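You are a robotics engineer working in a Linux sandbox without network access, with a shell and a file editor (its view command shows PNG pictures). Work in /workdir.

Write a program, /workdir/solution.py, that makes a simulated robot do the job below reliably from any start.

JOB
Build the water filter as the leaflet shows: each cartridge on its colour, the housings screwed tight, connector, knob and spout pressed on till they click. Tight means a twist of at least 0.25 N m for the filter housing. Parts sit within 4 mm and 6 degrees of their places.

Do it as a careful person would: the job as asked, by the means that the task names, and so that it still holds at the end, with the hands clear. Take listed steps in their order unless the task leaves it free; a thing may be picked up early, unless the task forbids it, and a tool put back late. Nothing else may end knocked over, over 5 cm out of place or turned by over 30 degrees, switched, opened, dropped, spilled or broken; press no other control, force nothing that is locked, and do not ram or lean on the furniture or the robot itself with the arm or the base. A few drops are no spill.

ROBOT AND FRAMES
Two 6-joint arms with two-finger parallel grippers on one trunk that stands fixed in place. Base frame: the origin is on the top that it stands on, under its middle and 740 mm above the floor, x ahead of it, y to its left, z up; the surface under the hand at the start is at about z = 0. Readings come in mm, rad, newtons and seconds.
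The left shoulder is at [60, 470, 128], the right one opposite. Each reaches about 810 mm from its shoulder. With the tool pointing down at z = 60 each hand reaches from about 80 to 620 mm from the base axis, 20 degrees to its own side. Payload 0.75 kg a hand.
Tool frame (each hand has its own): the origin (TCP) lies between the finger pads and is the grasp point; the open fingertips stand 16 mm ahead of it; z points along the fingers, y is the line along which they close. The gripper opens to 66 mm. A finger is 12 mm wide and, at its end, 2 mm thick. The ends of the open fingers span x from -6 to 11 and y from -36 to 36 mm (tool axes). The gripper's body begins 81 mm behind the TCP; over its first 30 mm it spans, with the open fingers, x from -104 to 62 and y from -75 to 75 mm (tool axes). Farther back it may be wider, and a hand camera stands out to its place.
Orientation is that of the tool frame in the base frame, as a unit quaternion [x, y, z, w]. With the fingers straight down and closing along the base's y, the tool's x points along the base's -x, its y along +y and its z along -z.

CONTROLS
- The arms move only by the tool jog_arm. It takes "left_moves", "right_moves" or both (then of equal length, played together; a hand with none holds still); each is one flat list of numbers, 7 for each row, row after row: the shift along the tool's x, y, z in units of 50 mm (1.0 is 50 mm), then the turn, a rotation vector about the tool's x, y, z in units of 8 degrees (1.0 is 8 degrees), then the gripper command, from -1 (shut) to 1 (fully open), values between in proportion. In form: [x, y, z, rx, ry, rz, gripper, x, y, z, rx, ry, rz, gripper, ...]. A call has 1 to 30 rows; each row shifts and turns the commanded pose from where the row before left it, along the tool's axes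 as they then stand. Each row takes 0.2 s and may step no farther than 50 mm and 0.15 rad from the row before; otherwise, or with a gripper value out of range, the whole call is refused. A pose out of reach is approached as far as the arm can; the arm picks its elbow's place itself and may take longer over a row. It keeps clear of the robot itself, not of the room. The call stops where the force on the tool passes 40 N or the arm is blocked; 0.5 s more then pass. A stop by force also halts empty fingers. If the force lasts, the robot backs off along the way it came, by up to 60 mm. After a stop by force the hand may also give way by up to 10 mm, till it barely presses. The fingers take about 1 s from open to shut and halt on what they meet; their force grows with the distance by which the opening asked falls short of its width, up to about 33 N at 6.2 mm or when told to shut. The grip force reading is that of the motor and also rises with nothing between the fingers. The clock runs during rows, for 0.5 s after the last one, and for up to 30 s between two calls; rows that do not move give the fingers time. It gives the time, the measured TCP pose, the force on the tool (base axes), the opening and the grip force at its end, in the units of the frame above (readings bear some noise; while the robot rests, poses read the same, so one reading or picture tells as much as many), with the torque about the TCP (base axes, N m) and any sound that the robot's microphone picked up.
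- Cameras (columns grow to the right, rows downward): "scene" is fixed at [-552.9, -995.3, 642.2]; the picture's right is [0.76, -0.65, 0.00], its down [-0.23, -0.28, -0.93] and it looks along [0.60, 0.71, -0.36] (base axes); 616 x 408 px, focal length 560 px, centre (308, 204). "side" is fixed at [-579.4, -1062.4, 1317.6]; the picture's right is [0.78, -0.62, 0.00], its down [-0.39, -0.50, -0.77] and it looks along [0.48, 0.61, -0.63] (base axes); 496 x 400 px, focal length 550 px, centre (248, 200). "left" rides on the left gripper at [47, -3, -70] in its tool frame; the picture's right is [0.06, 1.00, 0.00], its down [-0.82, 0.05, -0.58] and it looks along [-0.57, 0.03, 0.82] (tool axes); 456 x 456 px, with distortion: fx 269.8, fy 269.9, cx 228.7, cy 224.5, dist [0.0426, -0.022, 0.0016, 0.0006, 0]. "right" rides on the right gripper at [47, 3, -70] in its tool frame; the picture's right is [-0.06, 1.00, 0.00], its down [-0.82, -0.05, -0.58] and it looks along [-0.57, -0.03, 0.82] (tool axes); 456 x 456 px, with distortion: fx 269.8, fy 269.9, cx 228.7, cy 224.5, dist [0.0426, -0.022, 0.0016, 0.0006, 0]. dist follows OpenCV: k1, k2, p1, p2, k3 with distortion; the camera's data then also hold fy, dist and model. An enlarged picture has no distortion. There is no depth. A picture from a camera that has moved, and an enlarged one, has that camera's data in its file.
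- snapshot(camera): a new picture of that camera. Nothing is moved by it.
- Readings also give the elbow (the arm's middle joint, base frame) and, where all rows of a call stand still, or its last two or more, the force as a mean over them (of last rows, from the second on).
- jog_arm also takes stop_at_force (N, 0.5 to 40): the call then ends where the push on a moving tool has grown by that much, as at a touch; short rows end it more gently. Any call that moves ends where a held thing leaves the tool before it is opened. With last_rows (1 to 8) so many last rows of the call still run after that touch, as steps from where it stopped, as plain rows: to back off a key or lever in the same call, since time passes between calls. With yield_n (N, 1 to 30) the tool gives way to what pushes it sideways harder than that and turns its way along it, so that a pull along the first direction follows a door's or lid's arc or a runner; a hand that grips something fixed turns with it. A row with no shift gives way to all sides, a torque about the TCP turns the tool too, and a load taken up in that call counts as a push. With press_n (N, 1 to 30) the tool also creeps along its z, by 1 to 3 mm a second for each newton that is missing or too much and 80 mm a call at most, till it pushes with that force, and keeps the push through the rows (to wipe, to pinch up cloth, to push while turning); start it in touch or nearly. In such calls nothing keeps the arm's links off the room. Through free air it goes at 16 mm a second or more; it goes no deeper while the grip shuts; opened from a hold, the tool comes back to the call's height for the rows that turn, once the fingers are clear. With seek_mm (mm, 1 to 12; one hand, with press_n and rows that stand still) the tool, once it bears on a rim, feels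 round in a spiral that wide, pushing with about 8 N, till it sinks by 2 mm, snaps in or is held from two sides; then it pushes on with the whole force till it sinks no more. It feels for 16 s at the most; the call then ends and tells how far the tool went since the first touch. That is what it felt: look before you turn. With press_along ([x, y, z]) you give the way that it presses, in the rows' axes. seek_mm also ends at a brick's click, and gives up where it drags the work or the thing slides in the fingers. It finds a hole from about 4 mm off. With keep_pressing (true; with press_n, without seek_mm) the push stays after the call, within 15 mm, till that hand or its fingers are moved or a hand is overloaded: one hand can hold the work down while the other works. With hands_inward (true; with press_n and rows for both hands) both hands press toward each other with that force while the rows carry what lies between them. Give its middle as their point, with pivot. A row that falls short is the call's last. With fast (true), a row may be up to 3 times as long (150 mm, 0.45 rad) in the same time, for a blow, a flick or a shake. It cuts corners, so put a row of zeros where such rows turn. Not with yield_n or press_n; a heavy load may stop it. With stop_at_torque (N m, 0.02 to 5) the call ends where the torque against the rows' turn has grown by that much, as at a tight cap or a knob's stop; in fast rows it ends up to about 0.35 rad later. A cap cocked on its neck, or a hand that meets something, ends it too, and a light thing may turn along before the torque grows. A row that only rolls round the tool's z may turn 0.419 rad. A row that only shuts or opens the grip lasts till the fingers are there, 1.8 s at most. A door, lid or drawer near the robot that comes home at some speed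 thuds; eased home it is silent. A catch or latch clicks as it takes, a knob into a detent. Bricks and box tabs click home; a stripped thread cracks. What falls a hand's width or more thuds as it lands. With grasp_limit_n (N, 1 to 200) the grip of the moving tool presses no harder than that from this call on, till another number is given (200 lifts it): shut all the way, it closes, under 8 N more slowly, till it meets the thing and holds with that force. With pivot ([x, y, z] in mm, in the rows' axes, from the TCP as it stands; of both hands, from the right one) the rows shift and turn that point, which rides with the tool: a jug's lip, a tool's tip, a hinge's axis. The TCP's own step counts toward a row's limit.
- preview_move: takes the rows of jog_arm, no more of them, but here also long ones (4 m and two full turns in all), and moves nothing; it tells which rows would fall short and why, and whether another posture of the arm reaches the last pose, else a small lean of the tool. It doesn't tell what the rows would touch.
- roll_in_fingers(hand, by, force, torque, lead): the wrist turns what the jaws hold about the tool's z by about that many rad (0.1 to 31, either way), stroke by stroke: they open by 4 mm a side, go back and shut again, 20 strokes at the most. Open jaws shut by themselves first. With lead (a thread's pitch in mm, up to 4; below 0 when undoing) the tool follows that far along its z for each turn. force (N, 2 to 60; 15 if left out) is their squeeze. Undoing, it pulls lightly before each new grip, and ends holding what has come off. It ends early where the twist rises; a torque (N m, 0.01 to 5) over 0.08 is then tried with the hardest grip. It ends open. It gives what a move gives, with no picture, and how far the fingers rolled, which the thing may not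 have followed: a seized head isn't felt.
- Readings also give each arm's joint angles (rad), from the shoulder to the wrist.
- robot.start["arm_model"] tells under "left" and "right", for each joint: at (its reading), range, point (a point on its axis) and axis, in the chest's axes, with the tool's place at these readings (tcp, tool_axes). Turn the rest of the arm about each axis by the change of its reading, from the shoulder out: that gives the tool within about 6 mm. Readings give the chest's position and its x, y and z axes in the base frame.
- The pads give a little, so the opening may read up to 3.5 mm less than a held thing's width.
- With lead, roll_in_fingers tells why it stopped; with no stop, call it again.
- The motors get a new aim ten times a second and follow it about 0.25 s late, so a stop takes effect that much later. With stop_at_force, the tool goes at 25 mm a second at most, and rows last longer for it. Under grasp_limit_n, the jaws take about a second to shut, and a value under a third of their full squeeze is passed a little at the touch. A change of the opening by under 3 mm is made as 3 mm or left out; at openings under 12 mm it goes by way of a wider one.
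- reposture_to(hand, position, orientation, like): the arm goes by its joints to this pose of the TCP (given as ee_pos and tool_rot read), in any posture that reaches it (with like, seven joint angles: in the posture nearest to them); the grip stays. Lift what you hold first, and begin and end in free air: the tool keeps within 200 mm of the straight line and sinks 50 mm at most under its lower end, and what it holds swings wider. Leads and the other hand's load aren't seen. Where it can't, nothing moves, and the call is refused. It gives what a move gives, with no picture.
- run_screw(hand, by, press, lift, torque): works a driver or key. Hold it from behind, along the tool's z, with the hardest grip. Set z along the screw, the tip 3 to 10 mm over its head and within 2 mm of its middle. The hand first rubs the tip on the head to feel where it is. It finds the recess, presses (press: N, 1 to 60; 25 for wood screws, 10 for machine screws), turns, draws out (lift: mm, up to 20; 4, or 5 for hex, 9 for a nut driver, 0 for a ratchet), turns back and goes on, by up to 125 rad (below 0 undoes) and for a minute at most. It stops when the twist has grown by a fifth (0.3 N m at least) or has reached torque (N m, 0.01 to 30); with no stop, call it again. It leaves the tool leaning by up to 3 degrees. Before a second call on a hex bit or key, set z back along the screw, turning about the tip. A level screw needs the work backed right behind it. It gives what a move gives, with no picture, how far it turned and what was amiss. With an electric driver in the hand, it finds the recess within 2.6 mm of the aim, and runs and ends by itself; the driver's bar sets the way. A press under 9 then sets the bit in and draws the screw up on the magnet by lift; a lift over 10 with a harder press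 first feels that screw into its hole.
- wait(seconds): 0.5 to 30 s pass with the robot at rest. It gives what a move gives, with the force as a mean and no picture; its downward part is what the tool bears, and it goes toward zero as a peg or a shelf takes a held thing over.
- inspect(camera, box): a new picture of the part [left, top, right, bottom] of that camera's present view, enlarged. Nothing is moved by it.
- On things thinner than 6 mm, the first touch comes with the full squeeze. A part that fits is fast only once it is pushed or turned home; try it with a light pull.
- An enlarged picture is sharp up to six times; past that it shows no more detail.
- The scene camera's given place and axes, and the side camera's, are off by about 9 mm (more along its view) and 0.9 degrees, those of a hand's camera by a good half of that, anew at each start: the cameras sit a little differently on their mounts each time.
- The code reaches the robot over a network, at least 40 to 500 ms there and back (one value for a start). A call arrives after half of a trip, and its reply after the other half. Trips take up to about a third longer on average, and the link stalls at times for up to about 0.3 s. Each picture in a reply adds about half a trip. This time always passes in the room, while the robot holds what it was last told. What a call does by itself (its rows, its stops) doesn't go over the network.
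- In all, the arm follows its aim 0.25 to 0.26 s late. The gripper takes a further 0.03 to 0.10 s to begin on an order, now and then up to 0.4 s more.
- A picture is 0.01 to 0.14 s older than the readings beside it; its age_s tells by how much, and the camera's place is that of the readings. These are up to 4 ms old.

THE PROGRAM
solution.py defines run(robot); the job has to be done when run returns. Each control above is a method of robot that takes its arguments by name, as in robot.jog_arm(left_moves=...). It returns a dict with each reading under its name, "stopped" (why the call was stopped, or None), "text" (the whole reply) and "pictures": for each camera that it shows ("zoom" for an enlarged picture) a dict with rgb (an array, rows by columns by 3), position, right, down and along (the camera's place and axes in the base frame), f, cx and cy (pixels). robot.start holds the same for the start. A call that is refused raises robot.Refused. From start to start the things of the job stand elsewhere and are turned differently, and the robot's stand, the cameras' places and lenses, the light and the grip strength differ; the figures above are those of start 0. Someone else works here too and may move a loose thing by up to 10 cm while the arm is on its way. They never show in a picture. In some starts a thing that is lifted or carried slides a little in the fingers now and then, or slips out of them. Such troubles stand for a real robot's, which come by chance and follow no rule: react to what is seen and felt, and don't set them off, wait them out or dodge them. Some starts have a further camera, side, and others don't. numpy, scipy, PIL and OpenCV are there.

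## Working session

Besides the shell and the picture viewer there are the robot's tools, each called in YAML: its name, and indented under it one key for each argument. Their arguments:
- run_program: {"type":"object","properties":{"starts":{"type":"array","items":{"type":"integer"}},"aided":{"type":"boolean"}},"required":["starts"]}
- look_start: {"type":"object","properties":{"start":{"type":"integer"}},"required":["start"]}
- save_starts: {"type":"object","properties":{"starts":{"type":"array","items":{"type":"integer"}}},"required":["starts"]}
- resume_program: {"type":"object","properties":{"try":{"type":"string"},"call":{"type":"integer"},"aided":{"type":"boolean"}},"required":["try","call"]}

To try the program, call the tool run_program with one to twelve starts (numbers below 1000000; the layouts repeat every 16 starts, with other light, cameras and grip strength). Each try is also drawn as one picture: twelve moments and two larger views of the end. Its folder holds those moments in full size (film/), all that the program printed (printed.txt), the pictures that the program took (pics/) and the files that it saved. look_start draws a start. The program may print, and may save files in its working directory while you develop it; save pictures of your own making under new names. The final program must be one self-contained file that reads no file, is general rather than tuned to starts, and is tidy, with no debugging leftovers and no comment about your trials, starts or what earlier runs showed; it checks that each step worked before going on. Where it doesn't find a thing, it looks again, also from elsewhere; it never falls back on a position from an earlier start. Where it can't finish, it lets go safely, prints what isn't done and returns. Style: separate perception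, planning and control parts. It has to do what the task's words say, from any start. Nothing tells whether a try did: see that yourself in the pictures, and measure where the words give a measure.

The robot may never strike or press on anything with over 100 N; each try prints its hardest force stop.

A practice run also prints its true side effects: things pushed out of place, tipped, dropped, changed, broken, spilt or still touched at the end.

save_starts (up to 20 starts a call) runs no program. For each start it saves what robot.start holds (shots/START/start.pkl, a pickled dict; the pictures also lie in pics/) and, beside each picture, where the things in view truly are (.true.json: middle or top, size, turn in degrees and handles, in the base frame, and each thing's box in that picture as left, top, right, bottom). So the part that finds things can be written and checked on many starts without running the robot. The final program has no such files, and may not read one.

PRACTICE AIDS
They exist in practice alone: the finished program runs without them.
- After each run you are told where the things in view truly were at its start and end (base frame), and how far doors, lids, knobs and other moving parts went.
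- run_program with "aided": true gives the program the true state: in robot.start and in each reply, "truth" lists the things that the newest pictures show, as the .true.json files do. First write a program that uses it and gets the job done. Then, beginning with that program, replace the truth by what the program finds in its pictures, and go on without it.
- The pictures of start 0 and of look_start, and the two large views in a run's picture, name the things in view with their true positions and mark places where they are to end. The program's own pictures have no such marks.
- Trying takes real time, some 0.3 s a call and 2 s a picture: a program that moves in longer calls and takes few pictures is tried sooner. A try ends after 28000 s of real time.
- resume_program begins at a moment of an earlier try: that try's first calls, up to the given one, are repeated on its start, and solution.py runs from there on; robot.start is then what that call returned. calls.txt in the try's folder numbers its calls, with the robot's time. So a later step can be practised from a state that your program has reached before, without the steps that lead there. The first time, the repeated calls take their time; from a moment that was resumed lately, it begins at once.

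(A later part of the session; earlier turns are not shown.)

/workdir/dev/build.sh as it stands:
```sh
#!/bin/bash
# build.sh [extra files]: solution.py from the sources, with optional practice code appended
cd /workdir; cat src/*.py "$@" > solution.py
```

View /tmp/m.png

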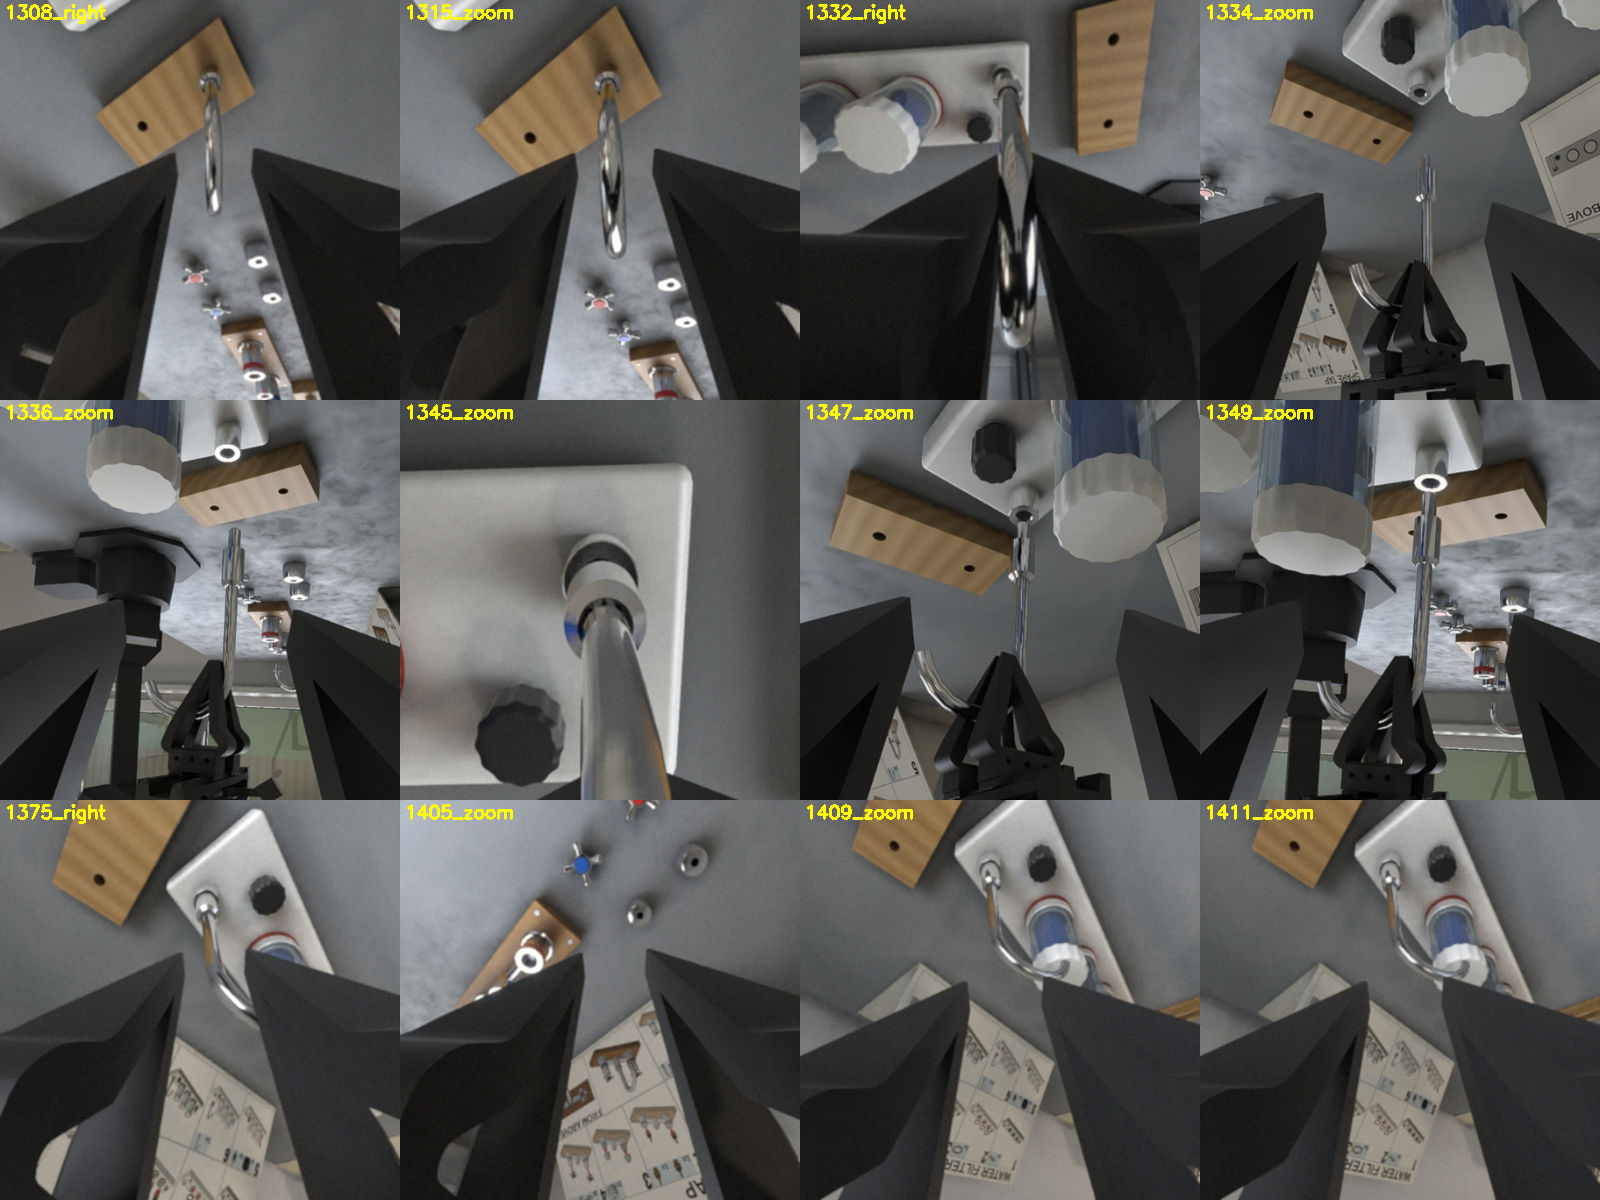

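```bash
cd /workdir; cat src/h_arm_control.py
```

```text
# ======================================================================
# Control: one arm
# ======================================================================

# The soft joints turn a push into a side force, which jams a part. So far (mm/N) the aim gives way to it.
GIVE = 0.25


class Arm:
    """Moves one arm, and keeps its latest readings and the posture that it was last told to take."""

    def __init__(self, robot, side):
        self.robot, self.side = robot, side
        self.mounts = [inverse(self.read_pose(robot.start)) @ picture_pose(self.fresh_picture())]
        self.linkage = Linkage(side, self.mounts[0])
        self.has_clicked = False
        self.take(robot.start)
        self.aim, self.aim_is_known = self.joints, False
        self.jaws = self.opening
        self.load = None

    def read_pose(self, reply):
        return pose(Rotation.from_quat(reply[f"{self.side}_tool_rot"]).as_matrix(), reply[f"{self.side}_ee_pos"])

    def take(self, reply):
        self.joints = self.linkage.solve(self.read_pose(reply))
        self.force = np.array(reply[f"{self.side}_wrist_force"])
        self.opening = reply[f"{self.side}_gripper_width"]
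        for sound in re.findall("snap|click|pop", str(reply.get("heard"))):
            self.has_clicked = sound != "pop"

    @property
    def tool(self):
        return self.linkage.true_tool(self.joints)

    @property
    def is_holding(self):
        return self.load is not None and self.opening > min(0.5 * self.load.grip.width, 5.0)

    def balls(self):
        """Balls around the hand and what it holds."""
        held = [surface_balls(placed(self.load.kind.hull, self.load.pose))] if self.load else []
        return np.vstack([hand_balls(self.opening), *held])

    def fresh_picture(self):
        return self.robot.snapshot(camera=self.side)["pictures"][self.side]

    def view(self, target=None, size=None):
        """A new picture; with a target, one that is enlarged to about that size (mm) around it."""
        return self.as_view(self.fresh_picture() if target is None else self.enlarged(target, size))

    def enlarged(self, target, size):
        x, y, depth = carry(inverse(self.tool @ self.linkage.camera_mount()), target)
        depth = max(depth, 30.0)
        half = np.clip(135 * size / depth, 45, 228)
        centre = np.clip(228 + 270 * np.array([x, y]) / depth, half, 456 - half)
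        box = [int(v) for v in (*(centre - half), *(centre + half))]
        return self.robot.inspect(camera=self.side, box=box)["pictures"]["zoom"]

    def as_view(self, picture):
        """The camera's place tells the posture. Each picture also helps to even out the noise in its mount."""
        camera, linkage = picture_pose(picture), self.linkage
        self.mounts.append(inverse(linkage.forward(self.joints)) @ camera)
        linkage.mount = median_pose(self.mounts)
        return View(picture, linkage, linkage.solve(camera @ inverse(linkage.mount)), self.opening)

    def play(self, postures, **options):
        """Run through the postures, a row each."""
        poses = self.linkage.forward(np.vstack([self.aim, postures]))
        steps = inverse(poses[:-1]) @ poses[1:]
        rows = np.c_[steps[:, :3, 3] / 50, turn_vector(steps[:, :3, :3]) / (8 * DEG),
                     np.full(len(steps), min(2 * self.jaws / FULL_OPENING - 1, 1.0))].round(7)
        for first in range(0, len(rows), 30):
            try:
                reply = self.robot.jog_arm(**{f"{self.side}_moves": rows[first:first + 30].ravel().tolist()}, **options)
            except self.robot.Refused as refusal:
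                raise Trouble(f"the {self.side} arm refused a move: {refusal}")
            self.take(reply)
            self.aim = postures[first:first + 30][-1]
            hindrance = reply["stopped"] or next((key for key in reply if "out of reach" in key), None)
            if hindrance:
                self.aim, self.aim_is_known = self.joints, False
                raise Trouble(f"the {self.side} arm stopped: {hindrance}")
            if self.load and not self.is_holding:
                raise Trouble(f"the {self.load.kind.name} slipped out of the fingers")

    def renew_aim(self, joints):
        """Go to a posture by an absolute command, after which the aim is known again."""
        tool = self.linkage.forward(joints)
        like = np.insert(joints * JOINT_SIGNS[self.side], 2, 0.0)
        try:
            self.take(self.robot.reposture_to(hand=self.side, position=tool[:3, 3].tolist(), like=like.tolist(),
                                              orientation=Rotation.from_matrix(tool[:3, :3]).as_quat().tolist()))
            self.aim, self.aim_is_known = joints, True
        except self.robot.Refused:
            self.aim = self.joints

    def follow(self, waypoints):
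        """Travel through free air and come to rest."""
        postures = between(self.linkage, [self.aim, *waypoints], 42, 0.135)
        self.play(np.vstack([postures, postures[-1]]))
        strayed = difference(self.linkage.forward(self.joints), self.linkage.forward(self.aim))
        if not self.aim_is_known or np.linalg.norm(strayed[:3]) > 22 or np.abs(self.joints - self.aim).max() > 0.3:
            self.renew_aim(self.aim)

    def roll(self, to, pace, **options):
        """Turn the last joint alone, to that angle."""
        postures = np.tile(self.aim, (int(abs(to - self.aim[5]) / pace) + 1, 1))
        postures[:, 5] = np.linspace(self.aim[5], to, len(postures) + 1)[1:]
        self.play(postures, **options)

    def twist(self, to, pace, torque):
        """Roll to that angle; True if the torque against it ends the roll first."""
        try:
            self.roll(to, pace, stop_at_torque=torque)
        except Trouble as trouble:
            if "torque grew" not in str(trouble):
                raise
            return True
        return False

    def set_jaws(self, opening):
        self.jaws = opening
        self.play(self.aim[None])

    def nudge(self, point, way, rotation=(0, 0, 0)):
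        """Shift the aim, and turn it about the point (tool frame)."""
        aimed = self.linkage.true_tool(self.aim)
        axes = turn(rotation) @ aimed[:3, :3]
        target = pose(axes, carry(aimed, point) + way - axes @ point)
        change = self.linkage.readings_for(target) - self.linkage.readings_for(aimed)
        if not np.abs(change).max() < 0.7:
            raise OutOfReach("the arm is at the end of its reach")
        self.play(between(self.linkage, [self.aim, self.aim + change], 42, 0.135))


class Stroke:
    """Leads a point of the tool along a straight line to its goal, step by step, and feels what it meets.

    Friction in the joints reads as force and makes the tool trail its aim, so each step corrects the
    last, and the force counts from what it was in free motion.
    """

    def __init__(self, arm, along, goal, point):
        self.arm, self.along, self.goal, self.point = arm, along, goal, np.asarray(point, float)
        self.free_forces, self.free_lag = [], np.zeros(6)

    @property
    def error(self):
        return carry(self.goal, self.point) - carry(self.arm.tool, self.point)

    @property
    def left(self):
        return self.error @ self.along

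    @property
    def aside(self):
        return self.error - self.left * self.along

    @property
    def force(self):
        return self.arm.force - (np.median(self.free_forces[-5:], 0) if len(self.free_forces) > 1 else -14 * self.along)

    @property
    def push(self):
        return -self.force @ self.along

    def step(self, advance, is_guided=False):
        """Go on and correct the course. A part that is guided by its seat gives way to that instead."""
        aside, twist = self.aside, difference(self.goal, self.arm.tool)[3:]
        off, angle, left = np.linalg.norm(aside), np.linalg.norm(twist), self.left
        sideways = unit(aside) * (0.4 * max(off - 1.2, 0) if is_guided else 0.8 * off)
        turning = unit(twist) * min(0.7 * angle, 0.1) * (angle > (1.5 if is_guided else 0.5) * DEG)
        if is_guided and self.push > 3:
            side_force = self.force + self.push * self.along
            sideways = sideways + GIVE * side_force
            advance *= np.interp(np.linalg.norm(side_force), (2, 4), (0.7, 0.15))
        self.arm.nudge(self.point, sideways + advance * self.along, turning)
        if left - self.left > max(0.65 * advance, 0.8) and self.push < 4:
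            self.free_forces.append(self.arm.force)
            self.free_lag = self.arm.aim - self.arm.joints

    def run_to(self, end, pace, limit=12.0, within=np.inf, is_guided=False):
        """Go on till `end` mm are left and the point is so near its line. False if the push passes the limit first."""
        patience = 6
        for _ in range(70):
            remaining = self.left - end
            if self.push > limit:
                return False
            if remaining < 0.7 and (np.linalg.norm(self.aside) < within or not patience):
                return True
            patience -= remaining < 0.7
            self.step(np.clip(0.55 * remaining, 1.5, pace) * (remaining >= 0.7), is_guided)
        raise Trouble("the arm doesn't follow its aim")

    def press(self, limit):
        """Push on until there is a click that holds without the push, or the push passes the limit."""
        for _ in range(70):
            if self.arm.has_clicked:
                self.relax(1)
            if self.arm.has_clicked or self.push > limit or self.left < -8:
                return
            self.step(2.0, is_guided=True)

    def relax(self, back=0.0):
        """Take the push off, and draw the aim back by so much more."""
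        eased = self.arm.linkage.true_tool(self.arm.joints + self.free_lag)
        self.arm.play(between(self.arm.linkage, [self.arm.aim, self.arm.linkage.readings_for(
            shift(*-back * self.along) @ eased)], 42, 0.135))

    def leave(self, pace):
        """Go to a goal in free air, gently at first. False if something holds the tool back."""
        whole = self.left
        for _ in range(20):
            if self.left < 4 or self.push > 18:
                break
            try:
                self.step(min(self.left, pace + 0.8 * max(whole - self.left, 0)))
            except OutOfReach:
                return self.left < whole / 2
        return self.left < 4

    def back_out(self, distance):
        """Return along the line till so much is left."""
        return Stroke(self.arm, -self.along, shift(*-distance * self.along) @ self.goal, self.point).leave(7)


def withdraw(arm, distance):
    """Draw the open hand back along its fingers."""
    Stroke(arm, -arm.tool[:3, 2], arm.tool @ shift(z=-distance), PADS).leave(8)
```

```bash
cd /workdir; grep -n "SPOUT\|NOZZLE\|STANDOFF\|^LIFT\|def jaw_opening" src/*.py | grep -v j_job; grep -n -A8 "def jaw_opening" src/*.py; cat dev/multi2.py; cat dev/mk.sh
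```

```text
src/c_part_models.py:151:SPOUT = Kind("filter spout", spout_shape(), spout_shape(),
src/c_part_models.py:160:NOZZLE_SHAPE = SPOUT.shape[-5:]
src/c_part_models.py:162:NOZZLE_GRIPS = [grip for x, azimuth in ((63, 0), (-63, 180))
src/c_part_models.py:164:SPOUT_LANDMARKS = np.array([[0, 0, 0], [0, 0, 30], [0, 0, 80], [34, 0, 154], [66, 0, 130]], float)
src/c_part_models.py:173:SPOUT_IN_HOLDER = shift(0, 45, 4)
src/c_part_models.py:216:            Step(SPOUT, OUTLET, 36.0, 36.0, 53.0, 53.0, 24, True, -90 * DEG)])
src/f_finding.py:34:    if kind is not SPOUT:
src/f_scene.py:9:LEAST_MERIT = {RING: 0.18, BOARD: 0.2, HOLDER: 0.2, HOUSING: 0.16, CONNECTOR: 0.18, KNOB: 0.38, SPOUT: 0.2,
src/f_scene.py:85:        if SPOUT in kinds and self.missing(SPOUT) > 0:
src/f_scene.py:96:            places = [holder.pose @ about(2, side) @ SPOUT_IN_HOLDER for side in (0, np.pi)]
src/f_scene.py:100:                best_views = views_of(SPOUT, guess, views, self.shapes(), 4)
src/f_scene.py:101:                fits.append(fit_shape(best_views, SPOUT.shape, guess, slack(2, (2, 2, 10)), self.shapes(), (5, 3, 1.5)))
src/f_scene.py:104:                self.things.append(Thing(SPOUT, best.pose))
src/f_tracking.py:30:    tilt = 2.0 if kind is SPOUT else 0.6
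src/f_tracking.py:60:    if not is_close and kind is not SPOUT:
src/f_tracking.py:208:    fits = [fit_shape([view], NOZZLE_SHAPE, seat @ about(2, angle * DEG), slack(0.3, (0.15, 0.15, 3)), scene.shapes(),
src/g_planning.py:7:STANDOFF, LIFT, HOVER = 85.0, 45.0, 25.0
src/g_planning.py:61:def jaw_opening(grip):
src/g_planning.py:74:        cost = posture_costs(linkage, tools, -STANDOFF * tools[:, :3, 2], balls, obstacles)
src/g_planning.py:87:        path = np.array([grip.tool @ shift(z=-back) for back in np.linspace(0, STANDOFF, 12)])
src/g_planning.py:182:    ways = np.array([[grip.tool @ shift(z=-back) for back in (0, STANDOFF / 2, STANDOFF)] for grip in choices])
src/i_workcell.py:95:            scene.seek([SPOUT], self.views_around(holder.middle + 70 * UP, 3, 260, (300, 350), (45, 55, 70)))
src/g_planning.py:61:def jaw_opening(grip):
src/g_planning.py-62-    return min(FULL_OPENING, grip.width + 18)
src/g_planning.py-63-
src/g_planning.py-64-
src/g_planning.py-65-def grip_costs(linkage, part_poses, choices, obstacles, rise):
src/g_planning.py-66-    """Cost of each grip (rows) on the part at each pose (columns).
src/g_planning.py-67-
src/g_planning.py-68-    The open hand comes or goes along its fingers, and the part goes or comes straight up or down.
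src/g_planning.py-69-    """
"""multi2.py LIGHT RUN:CALL ... : only the straightening; with LIGHT=1 the first pinch is a light one, which leaves the spout loose"""
import sys,base64,subprocess
cases=[]
for a in sys.argv[2:]:
    run,call=a.split(':'); t=[float(l.split()[1]) for l in open(f'/workdir/runs/{run}/calls.txt') if l.split()[0]==call][0]
    cases.append((t,base64.b64encode(open(f'/workdir/runs/{run}/ck12.pkl','rb').read()).decode()))
open('/tmp/tail.py','w').write('''
CASES=%r
LIGHT=[%s]
_set_jaws=Arm.set_jaws
def set_jaws(self, opening):
    if LIGHT[0]==1 and opening==0: LIGHT[0]=2; self.jaws=0; return self.play(self.aim[None], grasp_limit_n=4)
    if LIGHT[0]==2: LIGHT[0]=0; self.jaws=opening; return self.play(self.aim[None], grasp_limit_n=200)
    _set_jaws(self, opening)
Arm.set_jaws=set_jaws
def do(self, step):
    self.cell.parked=set()
    for a in self.cell.arms: a.aim, a.aim_is_known, a.jaws = a.joints, False, a.opening
    self.progress = Progress(is_placed=True); self.persist(self.straighten, step)
Job.do=do
def run(robot):
    t,ck=min(CASES,key=lambda c:abs(c[0]-robot.start['t']))
    dev_run(robot, ck, [11])
''' % (cases,sys.argv[1]))
subprocess.run('cd /workdir; dev/build.sh dev/log.py /tmp/tail.py; python3 -m py_compile solution.py; rm -rf __pycache__',shell=True); print([c[0] for c in cases])
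#!/bin/bash
# mk.sh STEPS [RUNDIR CKINDEX]: practice build; STEPS is a python expression or None
cd /workdir
if [ -n "$2" ]; then CK="'$(base64 -w0 runs/$2/ck$(printf %02d $3).pkl)'"; python3 -c "import pickle;print('resume at call',pickle.load(open('runs/$2/ck%02d.pkl'%$3,'rb'))['calls'])"; else CK=None; fi
printf "\ndef run(robot): dev_run(robot, $CK, $1)\n" > /tmp/tail.py
dev/build.sh dev/log.py $EXTRA /tmp/tail.py; python3 -m py_compile solution.py && rm -rf __pycache__
```

```bash
cd /workdir; cat src/g_planning.py | sed -n 1,330p
```

```text
# ======================================================================
# Planning
# ======================================================================

STANDOFF, LIFT, HOVER = 85.0, 45.0, 25.0
AZIMUTHS = about(2, np.arange(24) * 15 * DEG)
MEETING_PLACES = lattice((230, 330), (-80, 0, 80), (140, 220))


def surface_balls(solids):
    """Balls (x, y, z, radius) that fill out round solids."""
    balls = []
    for s in solids:
        radius = min(s.radius, s.half[2], 9.0)
        for z in np.linspace(-1, 1, 2 + int(s.half[2] / 10)) * (s.half[2] - radius):
            centres = circle(s.radius - radius, z, 1 + int((s.radius - radius) / 2))
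            balls.append(np.c_[carry(s.frame, centres), np.full(len(centres), radius)])
    return np.vstack(balls)


def clearances(linkage, joints, balls, obstacles):
    """How far the forearm, and the balls that ride with the tool, stay from the obstacles and the table."""
    _, elbow, forearm, _, tool = (linkage.footing() @ link for link in linkage.links(linkage.true_joints(joints)))
    along = np.linspace(0.15, 1, 6)[:, None]
    arm = elbow[..., None, :3, 3] * (1 - along) + forearm[..., None, :3, 3] * along
    centres = np.concatenate([carry(tool, balls[:, :3]), arm], -2)
    radii = np.r_[balls[:, 3], np.full(len(along), 36.0)]
    gaps = (distance_to(obstacles, centres, 85.0) - radii).min(-1)
    guard = (distance_to(GUARDED, carry(linkage.forward(joints), balls[:, :3]), 85.0) - balls[:, 3]).min(-1)
    return np.minimum(gaps, guard), (centres[..., 2] - radii).min(-1)


def arm_hull(linkage, joints):
    """Solids around a whole arm, for the other one to keep off."""
    _, elbow, forearm, _, tool = (linkage.footing() @ link for link in linkage.links(linkage.true_joints(joints)))
    return [rod(55, linkage.shoulder, elbow[:3, 3], BLACK), rod(45, elbow[:3, 3], forearm[:3, 3], BLACK),
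            *placed(hand_hull(), tool)]


def posture_costs(linkage, tools, way, balls, obstacles, least=-2.0):
    """Cost of moving straight between each tool pose and that pose shifted by `way`; infinite if it can't be done."""
    path = np.repeat(tools[:, None], 4, 1)
    path[..., :3, 3] += np.array([0, 0.15, 0.5, 1])[:, None] * np.broadcast_to(way, (len(tools), 3))[:, None]
    joints = linkage.readings_for(path)
    margin = joint_margin(joints).min(1)
    sweep = np.nan_to_num(np.abs(np.diff(joints, axis=1))).max((1, 2))
    costs = np.full(len(tools), np.inf)
    able = (margin > 0.07) & (sweep < 0.6)
    if able.any():
        gap, floor = (c.min(1) for c in clearances(linkage, joints[able], balls, obstacles))
        cost = 2 * (np.maximum(0.35 - margin[able], 0) / 0.28) ** 2 + sweep[able]
        wrist = joints[able, 0, 3:]
        cost += (np.abs(wrist) @ [0.2, 0, 0.08]) ** 2 + 0.15 * np.maximum(wrist[:, 1] - 1.6, 0)
        cost += np.maximum(30 - gap, 0) / 60 + 0.03 * np.maximum(12 - gap, 0) ** 2 + 3 * np.maximum(1 - gap, 0)
        costs[able] = np.where((gap > least) & (floor > 0.3), cost, np.inf)
    return costs


def jaw_opening(grip):
    return min(FULL_OPENING, grip.width + 18)


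def grip_costs(linkage, part_poses, choices, obstacles, rise):
    """Cost of each grip (rows) on the part at each pose (columns).

    The open hand comes or goes along its fingers, and the part goes or comes straight up or down.
    """
    costs = []
    for grip in choices:
        balls = hand_balls(jaw_opening(grip))
        tools = part_poses @ grip.tool
        cost = posture_costs(linkage, tools, -STANDOFF * tools[:, :3, 2], balls, obstacles)
        able = np.isfinite(cost)
        cost[able] = (cost[able] + posture_costs(linkage, tools[able], rise * UP, balls, obstacles)) / 2
        costs.append(cost + 12 * np.abs(tools[:, 2, 1]))
    return np.array(costs)


@functools.cache
def fitting_grips(kind):
    """The grips at which the hand, on its way in, keeps off the part itself."""
    fitting = []
    for grip in kind.grips:
        balls = hand_balls(jaw_opening(grip))
        path = np.array([grip.tool @ shift(z=-back) for back in np.linspace(0, STANDOFF, 12)])
        gaps = distance_to(kind.hull, carry(path, balls[:, :3])) - balls[:, 3]
        if gaps.min() > 2 and gaps[:, balls[:, 3] > 0].min() > 6:
            fitting.append(grip)
    return fitting


@dataclass
class Transfer:
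    """How one arm takes a thing: the grip, turned about the part's axis, and what is done with it then.

    It may have to be put down at a pose on the table, or be passed from hand to hand. For each pass
    there are the costs, by arm and grip, of the rest of the way.
    """
    cost: float
    thing: Thing = None
    linkage: Linkage = None
    grip: Grip = None
    turn: np.ndarray = None
    table_pose: np.ndarray = None
    passes: tuple = ()


def turns_of(kind):
    return AZIMUTHS if kind.is_round else AZIMUTHS[:1]


def costs_at(linkages, kind, part_pose, obstacles, rise=LIFT):
    """Costs by arm, grip and turn about the part's axis."""
    return np.array([grip_costs(linkage, part_pose @ turns_of(kind), fitting_grips(kind), obstacles, rise)
                     for linkage in linkages])


def best_transfer(linkages, thing, picks, places):
    """The cheapest way to take the thing, given the costs by arm, grip and turn at both ends."""
    choices = fitting_grips(thing.kind)
    totals = picks.min(2) + places.min(2) + [grip.cost for grip in choices]
    arm, grip = np.unravel_index(totals.argmin(), totals.shape)
    return Transfer(totals.min(), thing, linkages[arm], choices[grip], turns_of(thing.kind)[picks[arm, grip].argmin()])


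def free_spots(obstacles):
    """Places on the table with much room around them, well apart."""
    spots = lattice(np.arange(110, 500, 15), np.arange(-440, 460, 15), 0)
    room = np.minimum(distance_to(obstacles, spots + 10 * UP, 130.0), distance_to(obstacles, spots + 110 * UP, 130.0))
    room -= 0.03 * np.linalg.norm(spots - [280, 0, 0], axis=1)
    chosen = []
    while len(chosen) < 22 and room.max() > 20:
        chosen.append(spots[room.argmax()])
        room[np.linalg.norm(spots - chosen[-1], axis=1) < 55] = 0
    return chosen


def table_costs(linkages, kind, part_poses, usable, obstacles):
    """Costs by arm, grip and pose of a part on the table, for the usable pairs of arm and grip."""
    costs = np.full((*usable.shape, len(part_poses)), np.inf)
    for arm, grip in np.argwhere(usable):
        costs[arm, grip] = grip_costs(linkages[arm], part_poses, [fitting_grips(kind)[grip]], obstacles, LIFT)[0]
    return costs


def table_poses(kind, rest, obstacles):
    """Poses in that rest, by spot and heading, and what it costs that they are close to other things."""
    poses = np.array([shift(*spot) @ AZIMUTHS[::2] @ rest.pose for spot in free_spots(obstacles)]).reshape(-1, 4, 4)
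    room = distance_to(obstacles, carry(poses, surface_points(kind.hull))).min(-1, initial=60)
    return poses, np.where(room > 15, (60 - room) / 30, np.inf)


def staged_transfer(linkages, thing, picks, places, obstacles):
    """The cheapest way to put the thing down where one arm, with one grip, can take it to its goal."""
    best, kind = Transfer(np.inf), thing.kind
    grip_cost = np.array([grip.cost for grip in fitting_grips(kind)])
    first, second = picks.min(2) + grip_cost, places.min(2) + grip_cost
    for rest in kind.rests:
        if not rest.is_on_table or not np.isfinite(first).any() or not np.isfinite(second).any():
            continue
        poses, crowding = table_poses(kind, rest, obstacles)
        down, up = (table_costs(linkages, kind, poses, cost < cost.min() + 3, obstacles) for cost in (first, second))
        # From a roomy place there is always a way on, if only to yet another place.
        onward = np.minimum((up + second[..., None]).min((0, 1)), 15)
        if not rest.has_heading:
            onward = onward.reshape(-1, 12).min(1).repeat(12)
        down = down + onward + crowding + 3 + rest.has_heading
        transfer = best_transfer(linkages, thing, picks, down)
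        if transfer.cost < best.cost:
            arm, grip = linkages.index(transfer.linkage), fitting_grips(kind).index(transfer.grip)
            best = replace(transfer, table_pose=poses[down[arm, grip].argmin()])
    return best


@functools.cache
def pass_costs(kind):
    """Cost of passing the part from a hand with one grip (rows) to a hand with another (columns)."""
    choices = fitting_grips(kind)
    balls = hand_balls(max(map(jaw_opening, choices)))
    ways = np.array([[grip.tool @ shift(z=-back) for back in (0, STANDOFF / 2, STANDOFF)] for grip in choices])
    gaps = np.array([distance_to(placed(hand_hull(), grip.tool), carry(ways, balls[:, :3]), 85.0) for grip in choices])
    gaps = (gaps - balls[:, 3]).min((2, 3))
    gaps = np.minimum(gaps, gaps.T)
    return np.where(gaps > 10, 3 + np.maximum(35 - gaps, 0) / 10, np.inf) + [grip.cost for grip in choices]


def passed_transfers(linkages, thing, picks, places):
    """The cheapest ways to take the thing to its goal by passing it to the other hand, or there and back."""
    passes, onward = (), places.min(2)
    for _ in range(2):
        passes, onward = (onward, *passes), (pass_costs(thing.kind) + onward[::-1, None]).min(2)
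        yield replace(best_transfer(linkages, thing, picks, onward[..., None]), passes=passes)


def plan_meeting(linkages, giver, load, onward, obstacles):
    """The posture in which to hold the load out, and how the other arm takes it there."""
    kind, taker = load.kind, linkages[1 - linkages.index(giver)]
    choices = fitting_grips(kind)
    onward = onward[linkages.index(taker)] + pass_costs(kind)[choices.index(load.grip)]
    poses = np.array([shift(*place) @ about(0, lean * DEG) @ AZIMUTHS[::2] @ shift(*-kind.middle)
                      for lean in (-45, 0, 45) for place in MEETING_PLACES]).reshape(-1, 4, 4)
    poses = poses[distance_to(obstacles, carry(poses, surface_points(kind.hull))).min(1) > 30]
    give = grip_costs(giver, poses, [replace(load.grip, tool=inverse(load.pose))], obstacles, 0)[0]
    poses, give, likely = poses[np.isfinite(give)], give[np.isfinite(give)], np.argsort(onward)[:8]
    if not len(poses):
        raise Trouble(f"the {kind.name} can't be held out")
    totals = grip_costs(taker, poses, [choices[k] for k in likely], obstacles, 0) + give + onward[likely, None]
    options = []
    for row, column in zip(*np.unravel_index(np.argsort(totals, None)[:15], totals.shape)):
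        joints, grip = giver.readings_for(poses[column] @ inverse(load.pose)), choices[likely[row]]
        beside = grip_costs(taker, poses[[column]], [grip], arm_hull(giver, joints), 0)[0, 0]
        options.append((joints, Transfer(totals[row, column] + beside, None, taker, grip, np.eye(4))))
    joints, transfer = min(options, key=lambda option: option[1].cost)
    if not np.isfinite(transfer.cost):
        raise Trouble(f"the {kind.name} can't be passed to the other hand")
    return joints, transfer


def stroke_of(step):
    return step.clear + HOVER - step.let_go


def sees_seat(linkage, step, grip, height):
    """Whether the camera has the mouth of the seat in view, with the part held at that height over it."""
    x, y, depth = carry(inverse(step.pose(height) @ grip.tool @ linkage.camera_mount()), (*step.at, step.mouth))
    return max(abs(x), abs(y)) < 0.76 * depth


def seating_cost(linkage, step, grip):
    """What it costs to push a part off its axis, or to have its seat out of view or hidden."""
    is_off_axis = np.linalg.norm(carry(grip.tool, PADS)[:2]) > 15
    if not sees_seat(linkage, step, grip, step.clear + 15) or (step.clicks and is_off_axis):
        return np.inf
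    looks_along_axis = np.linalg.norm((grip.tool @ linkage.mount)[:2, 3]) < 20
    return 1.5 * (step.clicks and grip.tool[2, 0] > 0.55) + 5 * (step.kind is HOUSING and looks_along_axis)


def plan_step(linkages, scene, step, things, failures):
    """Which of the things to take for the step and how: straight to the base, or by way of the table or the other hand.

    The transfers that have failed make their arm and grip dearer.
    """
    shunned = np.array([[[1.5 * sum(tried.linkage is linkage and tried.grip is grip for tried in failures)]
                         for grip in fitting_grips(step.kind)] for linkage in linkages])
    seating = [[seating_cost(linkages[0], step, grip)] for grip in fitting_grips(step.kind)]
    options = []
    for thing in things:
        obstacles = scene.obstacles(thing)
        places = costs_at(linkages, step.kind, scene.base.pose @ step.pose(step.let_go), obstacles, stroke_of(step))
        options.append((thing, costs_at(linkages, step.kind, thing.pose, obstacles) + shunned, places + seating))
    transfers = [best_transfer(linkages, *option) for option in options]
    if not step.kind.is_round:
        transfers += passed_transfers(linkages, *options[0])
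    elif min(transfer.cost for transfer in transfers) > min(places.min() for _, _, places in options) + 4:
        transfers += [staged_transfer(linkages, *option, scene.obstacles(option[0])) for option in options]
    return min(transfers, key=lambda transfer: transfer.cost)


def raised(linkage, joints, height):
    """The posture with the tool lifted to the height, and drawn in where the arm is too short for that."""
    _, _, forearm, _, tool = linkage.links(joints)
    wrist = forearm[:3, 3] - linkage.shoulder + max(height - tool[2, 3], 0) * UP
    wrist[2] = min(wrist[2], 520)
    wrist[:2] *= min(1.0, np.sqrt(592 ** 2 - wrist[2] ** 2) / np.hypot(*wrist[:2]))
    out = np.r_[linkage.reach(wrist + linkage.shoulder), joints[3:]]
    out[4] -= (out[1:3].sum() - joints[1:3].sum()) * np.cos(joints[3])
    return np.clip(out, JOINT_LOW + 0.05, JOINT_HIGH - 0.05)


def between(linkage, waypoints, most_mm, most_turn):
    """Postures along the straight legs between the waypoints, spaced within the limits; without the first."""
    postures = []
    for a, b in zip(waypoints, waypoints[1:]):
        fine = linkage.forward(np.linspace(a, b, 13))
        steps = np.array([difference(p, q) for p, q in zip(fine, fine[1:])])
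        need = max(np.linalg.norm(steps[:, :3], axis=1).max() / most_mm,
                   np.linalg.norm(steps[:, 3:], axis=1).max() / most_turn)
        postures += list(np.linspace(a, b, int(12 * need) + 2)[1:])
    return np.array(postures)


def way_out(joints, gaps_at):
    """Postures that lead from a narrow place towards free air."""
    steps = np.c_[lattice(*[(0, -0.025, 0.025)] * 3), np.zeros((27, 3))]
    way = [joints]
    while len(way) < 9 and gaps_at(way[-1]) < 30:
        options = np.clip(way[-1] + steps, JOINT_LOW + 0.03, JOINT_HIGH - 0.03)
        way.append(options[gaps_at(options).argmax()])
    return way


def routes_between(linkage, first, last):
    """Ways from the first waypoints to the last ones: straight, at several heights, and with the arm drawn in."""
    start, goal, heights = first[-1], last[0], (0, 150, 210, 280, 350, 420)
    middles = [[]] + [[raised(linkage, start, a), raised(linkage, goal, b)]
                      for a, b in itertools.product(heights, heights) if 0 < a + b and abs(a - b) < 160]
    drawn_in = [np.r_[q[0], -0.55, 1.6, 0, 1.9, q[5]] for q in (start, goal)]
    middles.append([raised(linkage, start, 300), *drawn_in, raised(linkage, goal, 300)])
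    return [first + middle + last for middle in middles]


def plan_route(linkage, start, goal, balls, obstacles):
    """Waypoints from one posture to another, over whatever stands between."""
    def gaps_at(postures):
        return np.minimum(*clearances(linkage, postures, balls, obstacles))

    needed = min(12.0, gaps_at(np.array([start, goal])).min() - 2)
    for first, last in (([start], [goal]), (way_out(start, gaps_at), way_out(goal, gaps_at)[::-1])):
        best, least = None, np.inf
        for route in routes_between(linkage, first, last):
            postures = between(linkage, route, 18, 0.14)
            gaps = gaps_at(postures)
            cost = len(postures) + (np.maximum(45 - gaps, 0) ** 2).sum() / 60
            if gaps.min() > needed and cost < least:
                best, least = route, cost
            if best is route and gaps.min() > 40:
                break
        if best is not None:
            return best
    raise Trouble("there is no free way for the arm")


def viewpoints(linkage, target, distances, elevations, balls, obstacles, rolls=(0,)):
    """Postures from which the camera sees the target past the fingers, with their costs and the camera's places."""
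    bearing = np.arctan2(*(target - linkage.shoulder)[1::-1])
    options = np.array(list(itertools.product(distances, elevations, np.arange(-120, 121, 20), rolls)), float)
    distance, (elevation, azimuth, roll) = options[:, 0], options[:, 1:].T * DEG
    sights = shift(*target) @ about(2, bearing + azimuth) @ about(1, np.pi / 2 + elevation) @ about(2, roll)
```

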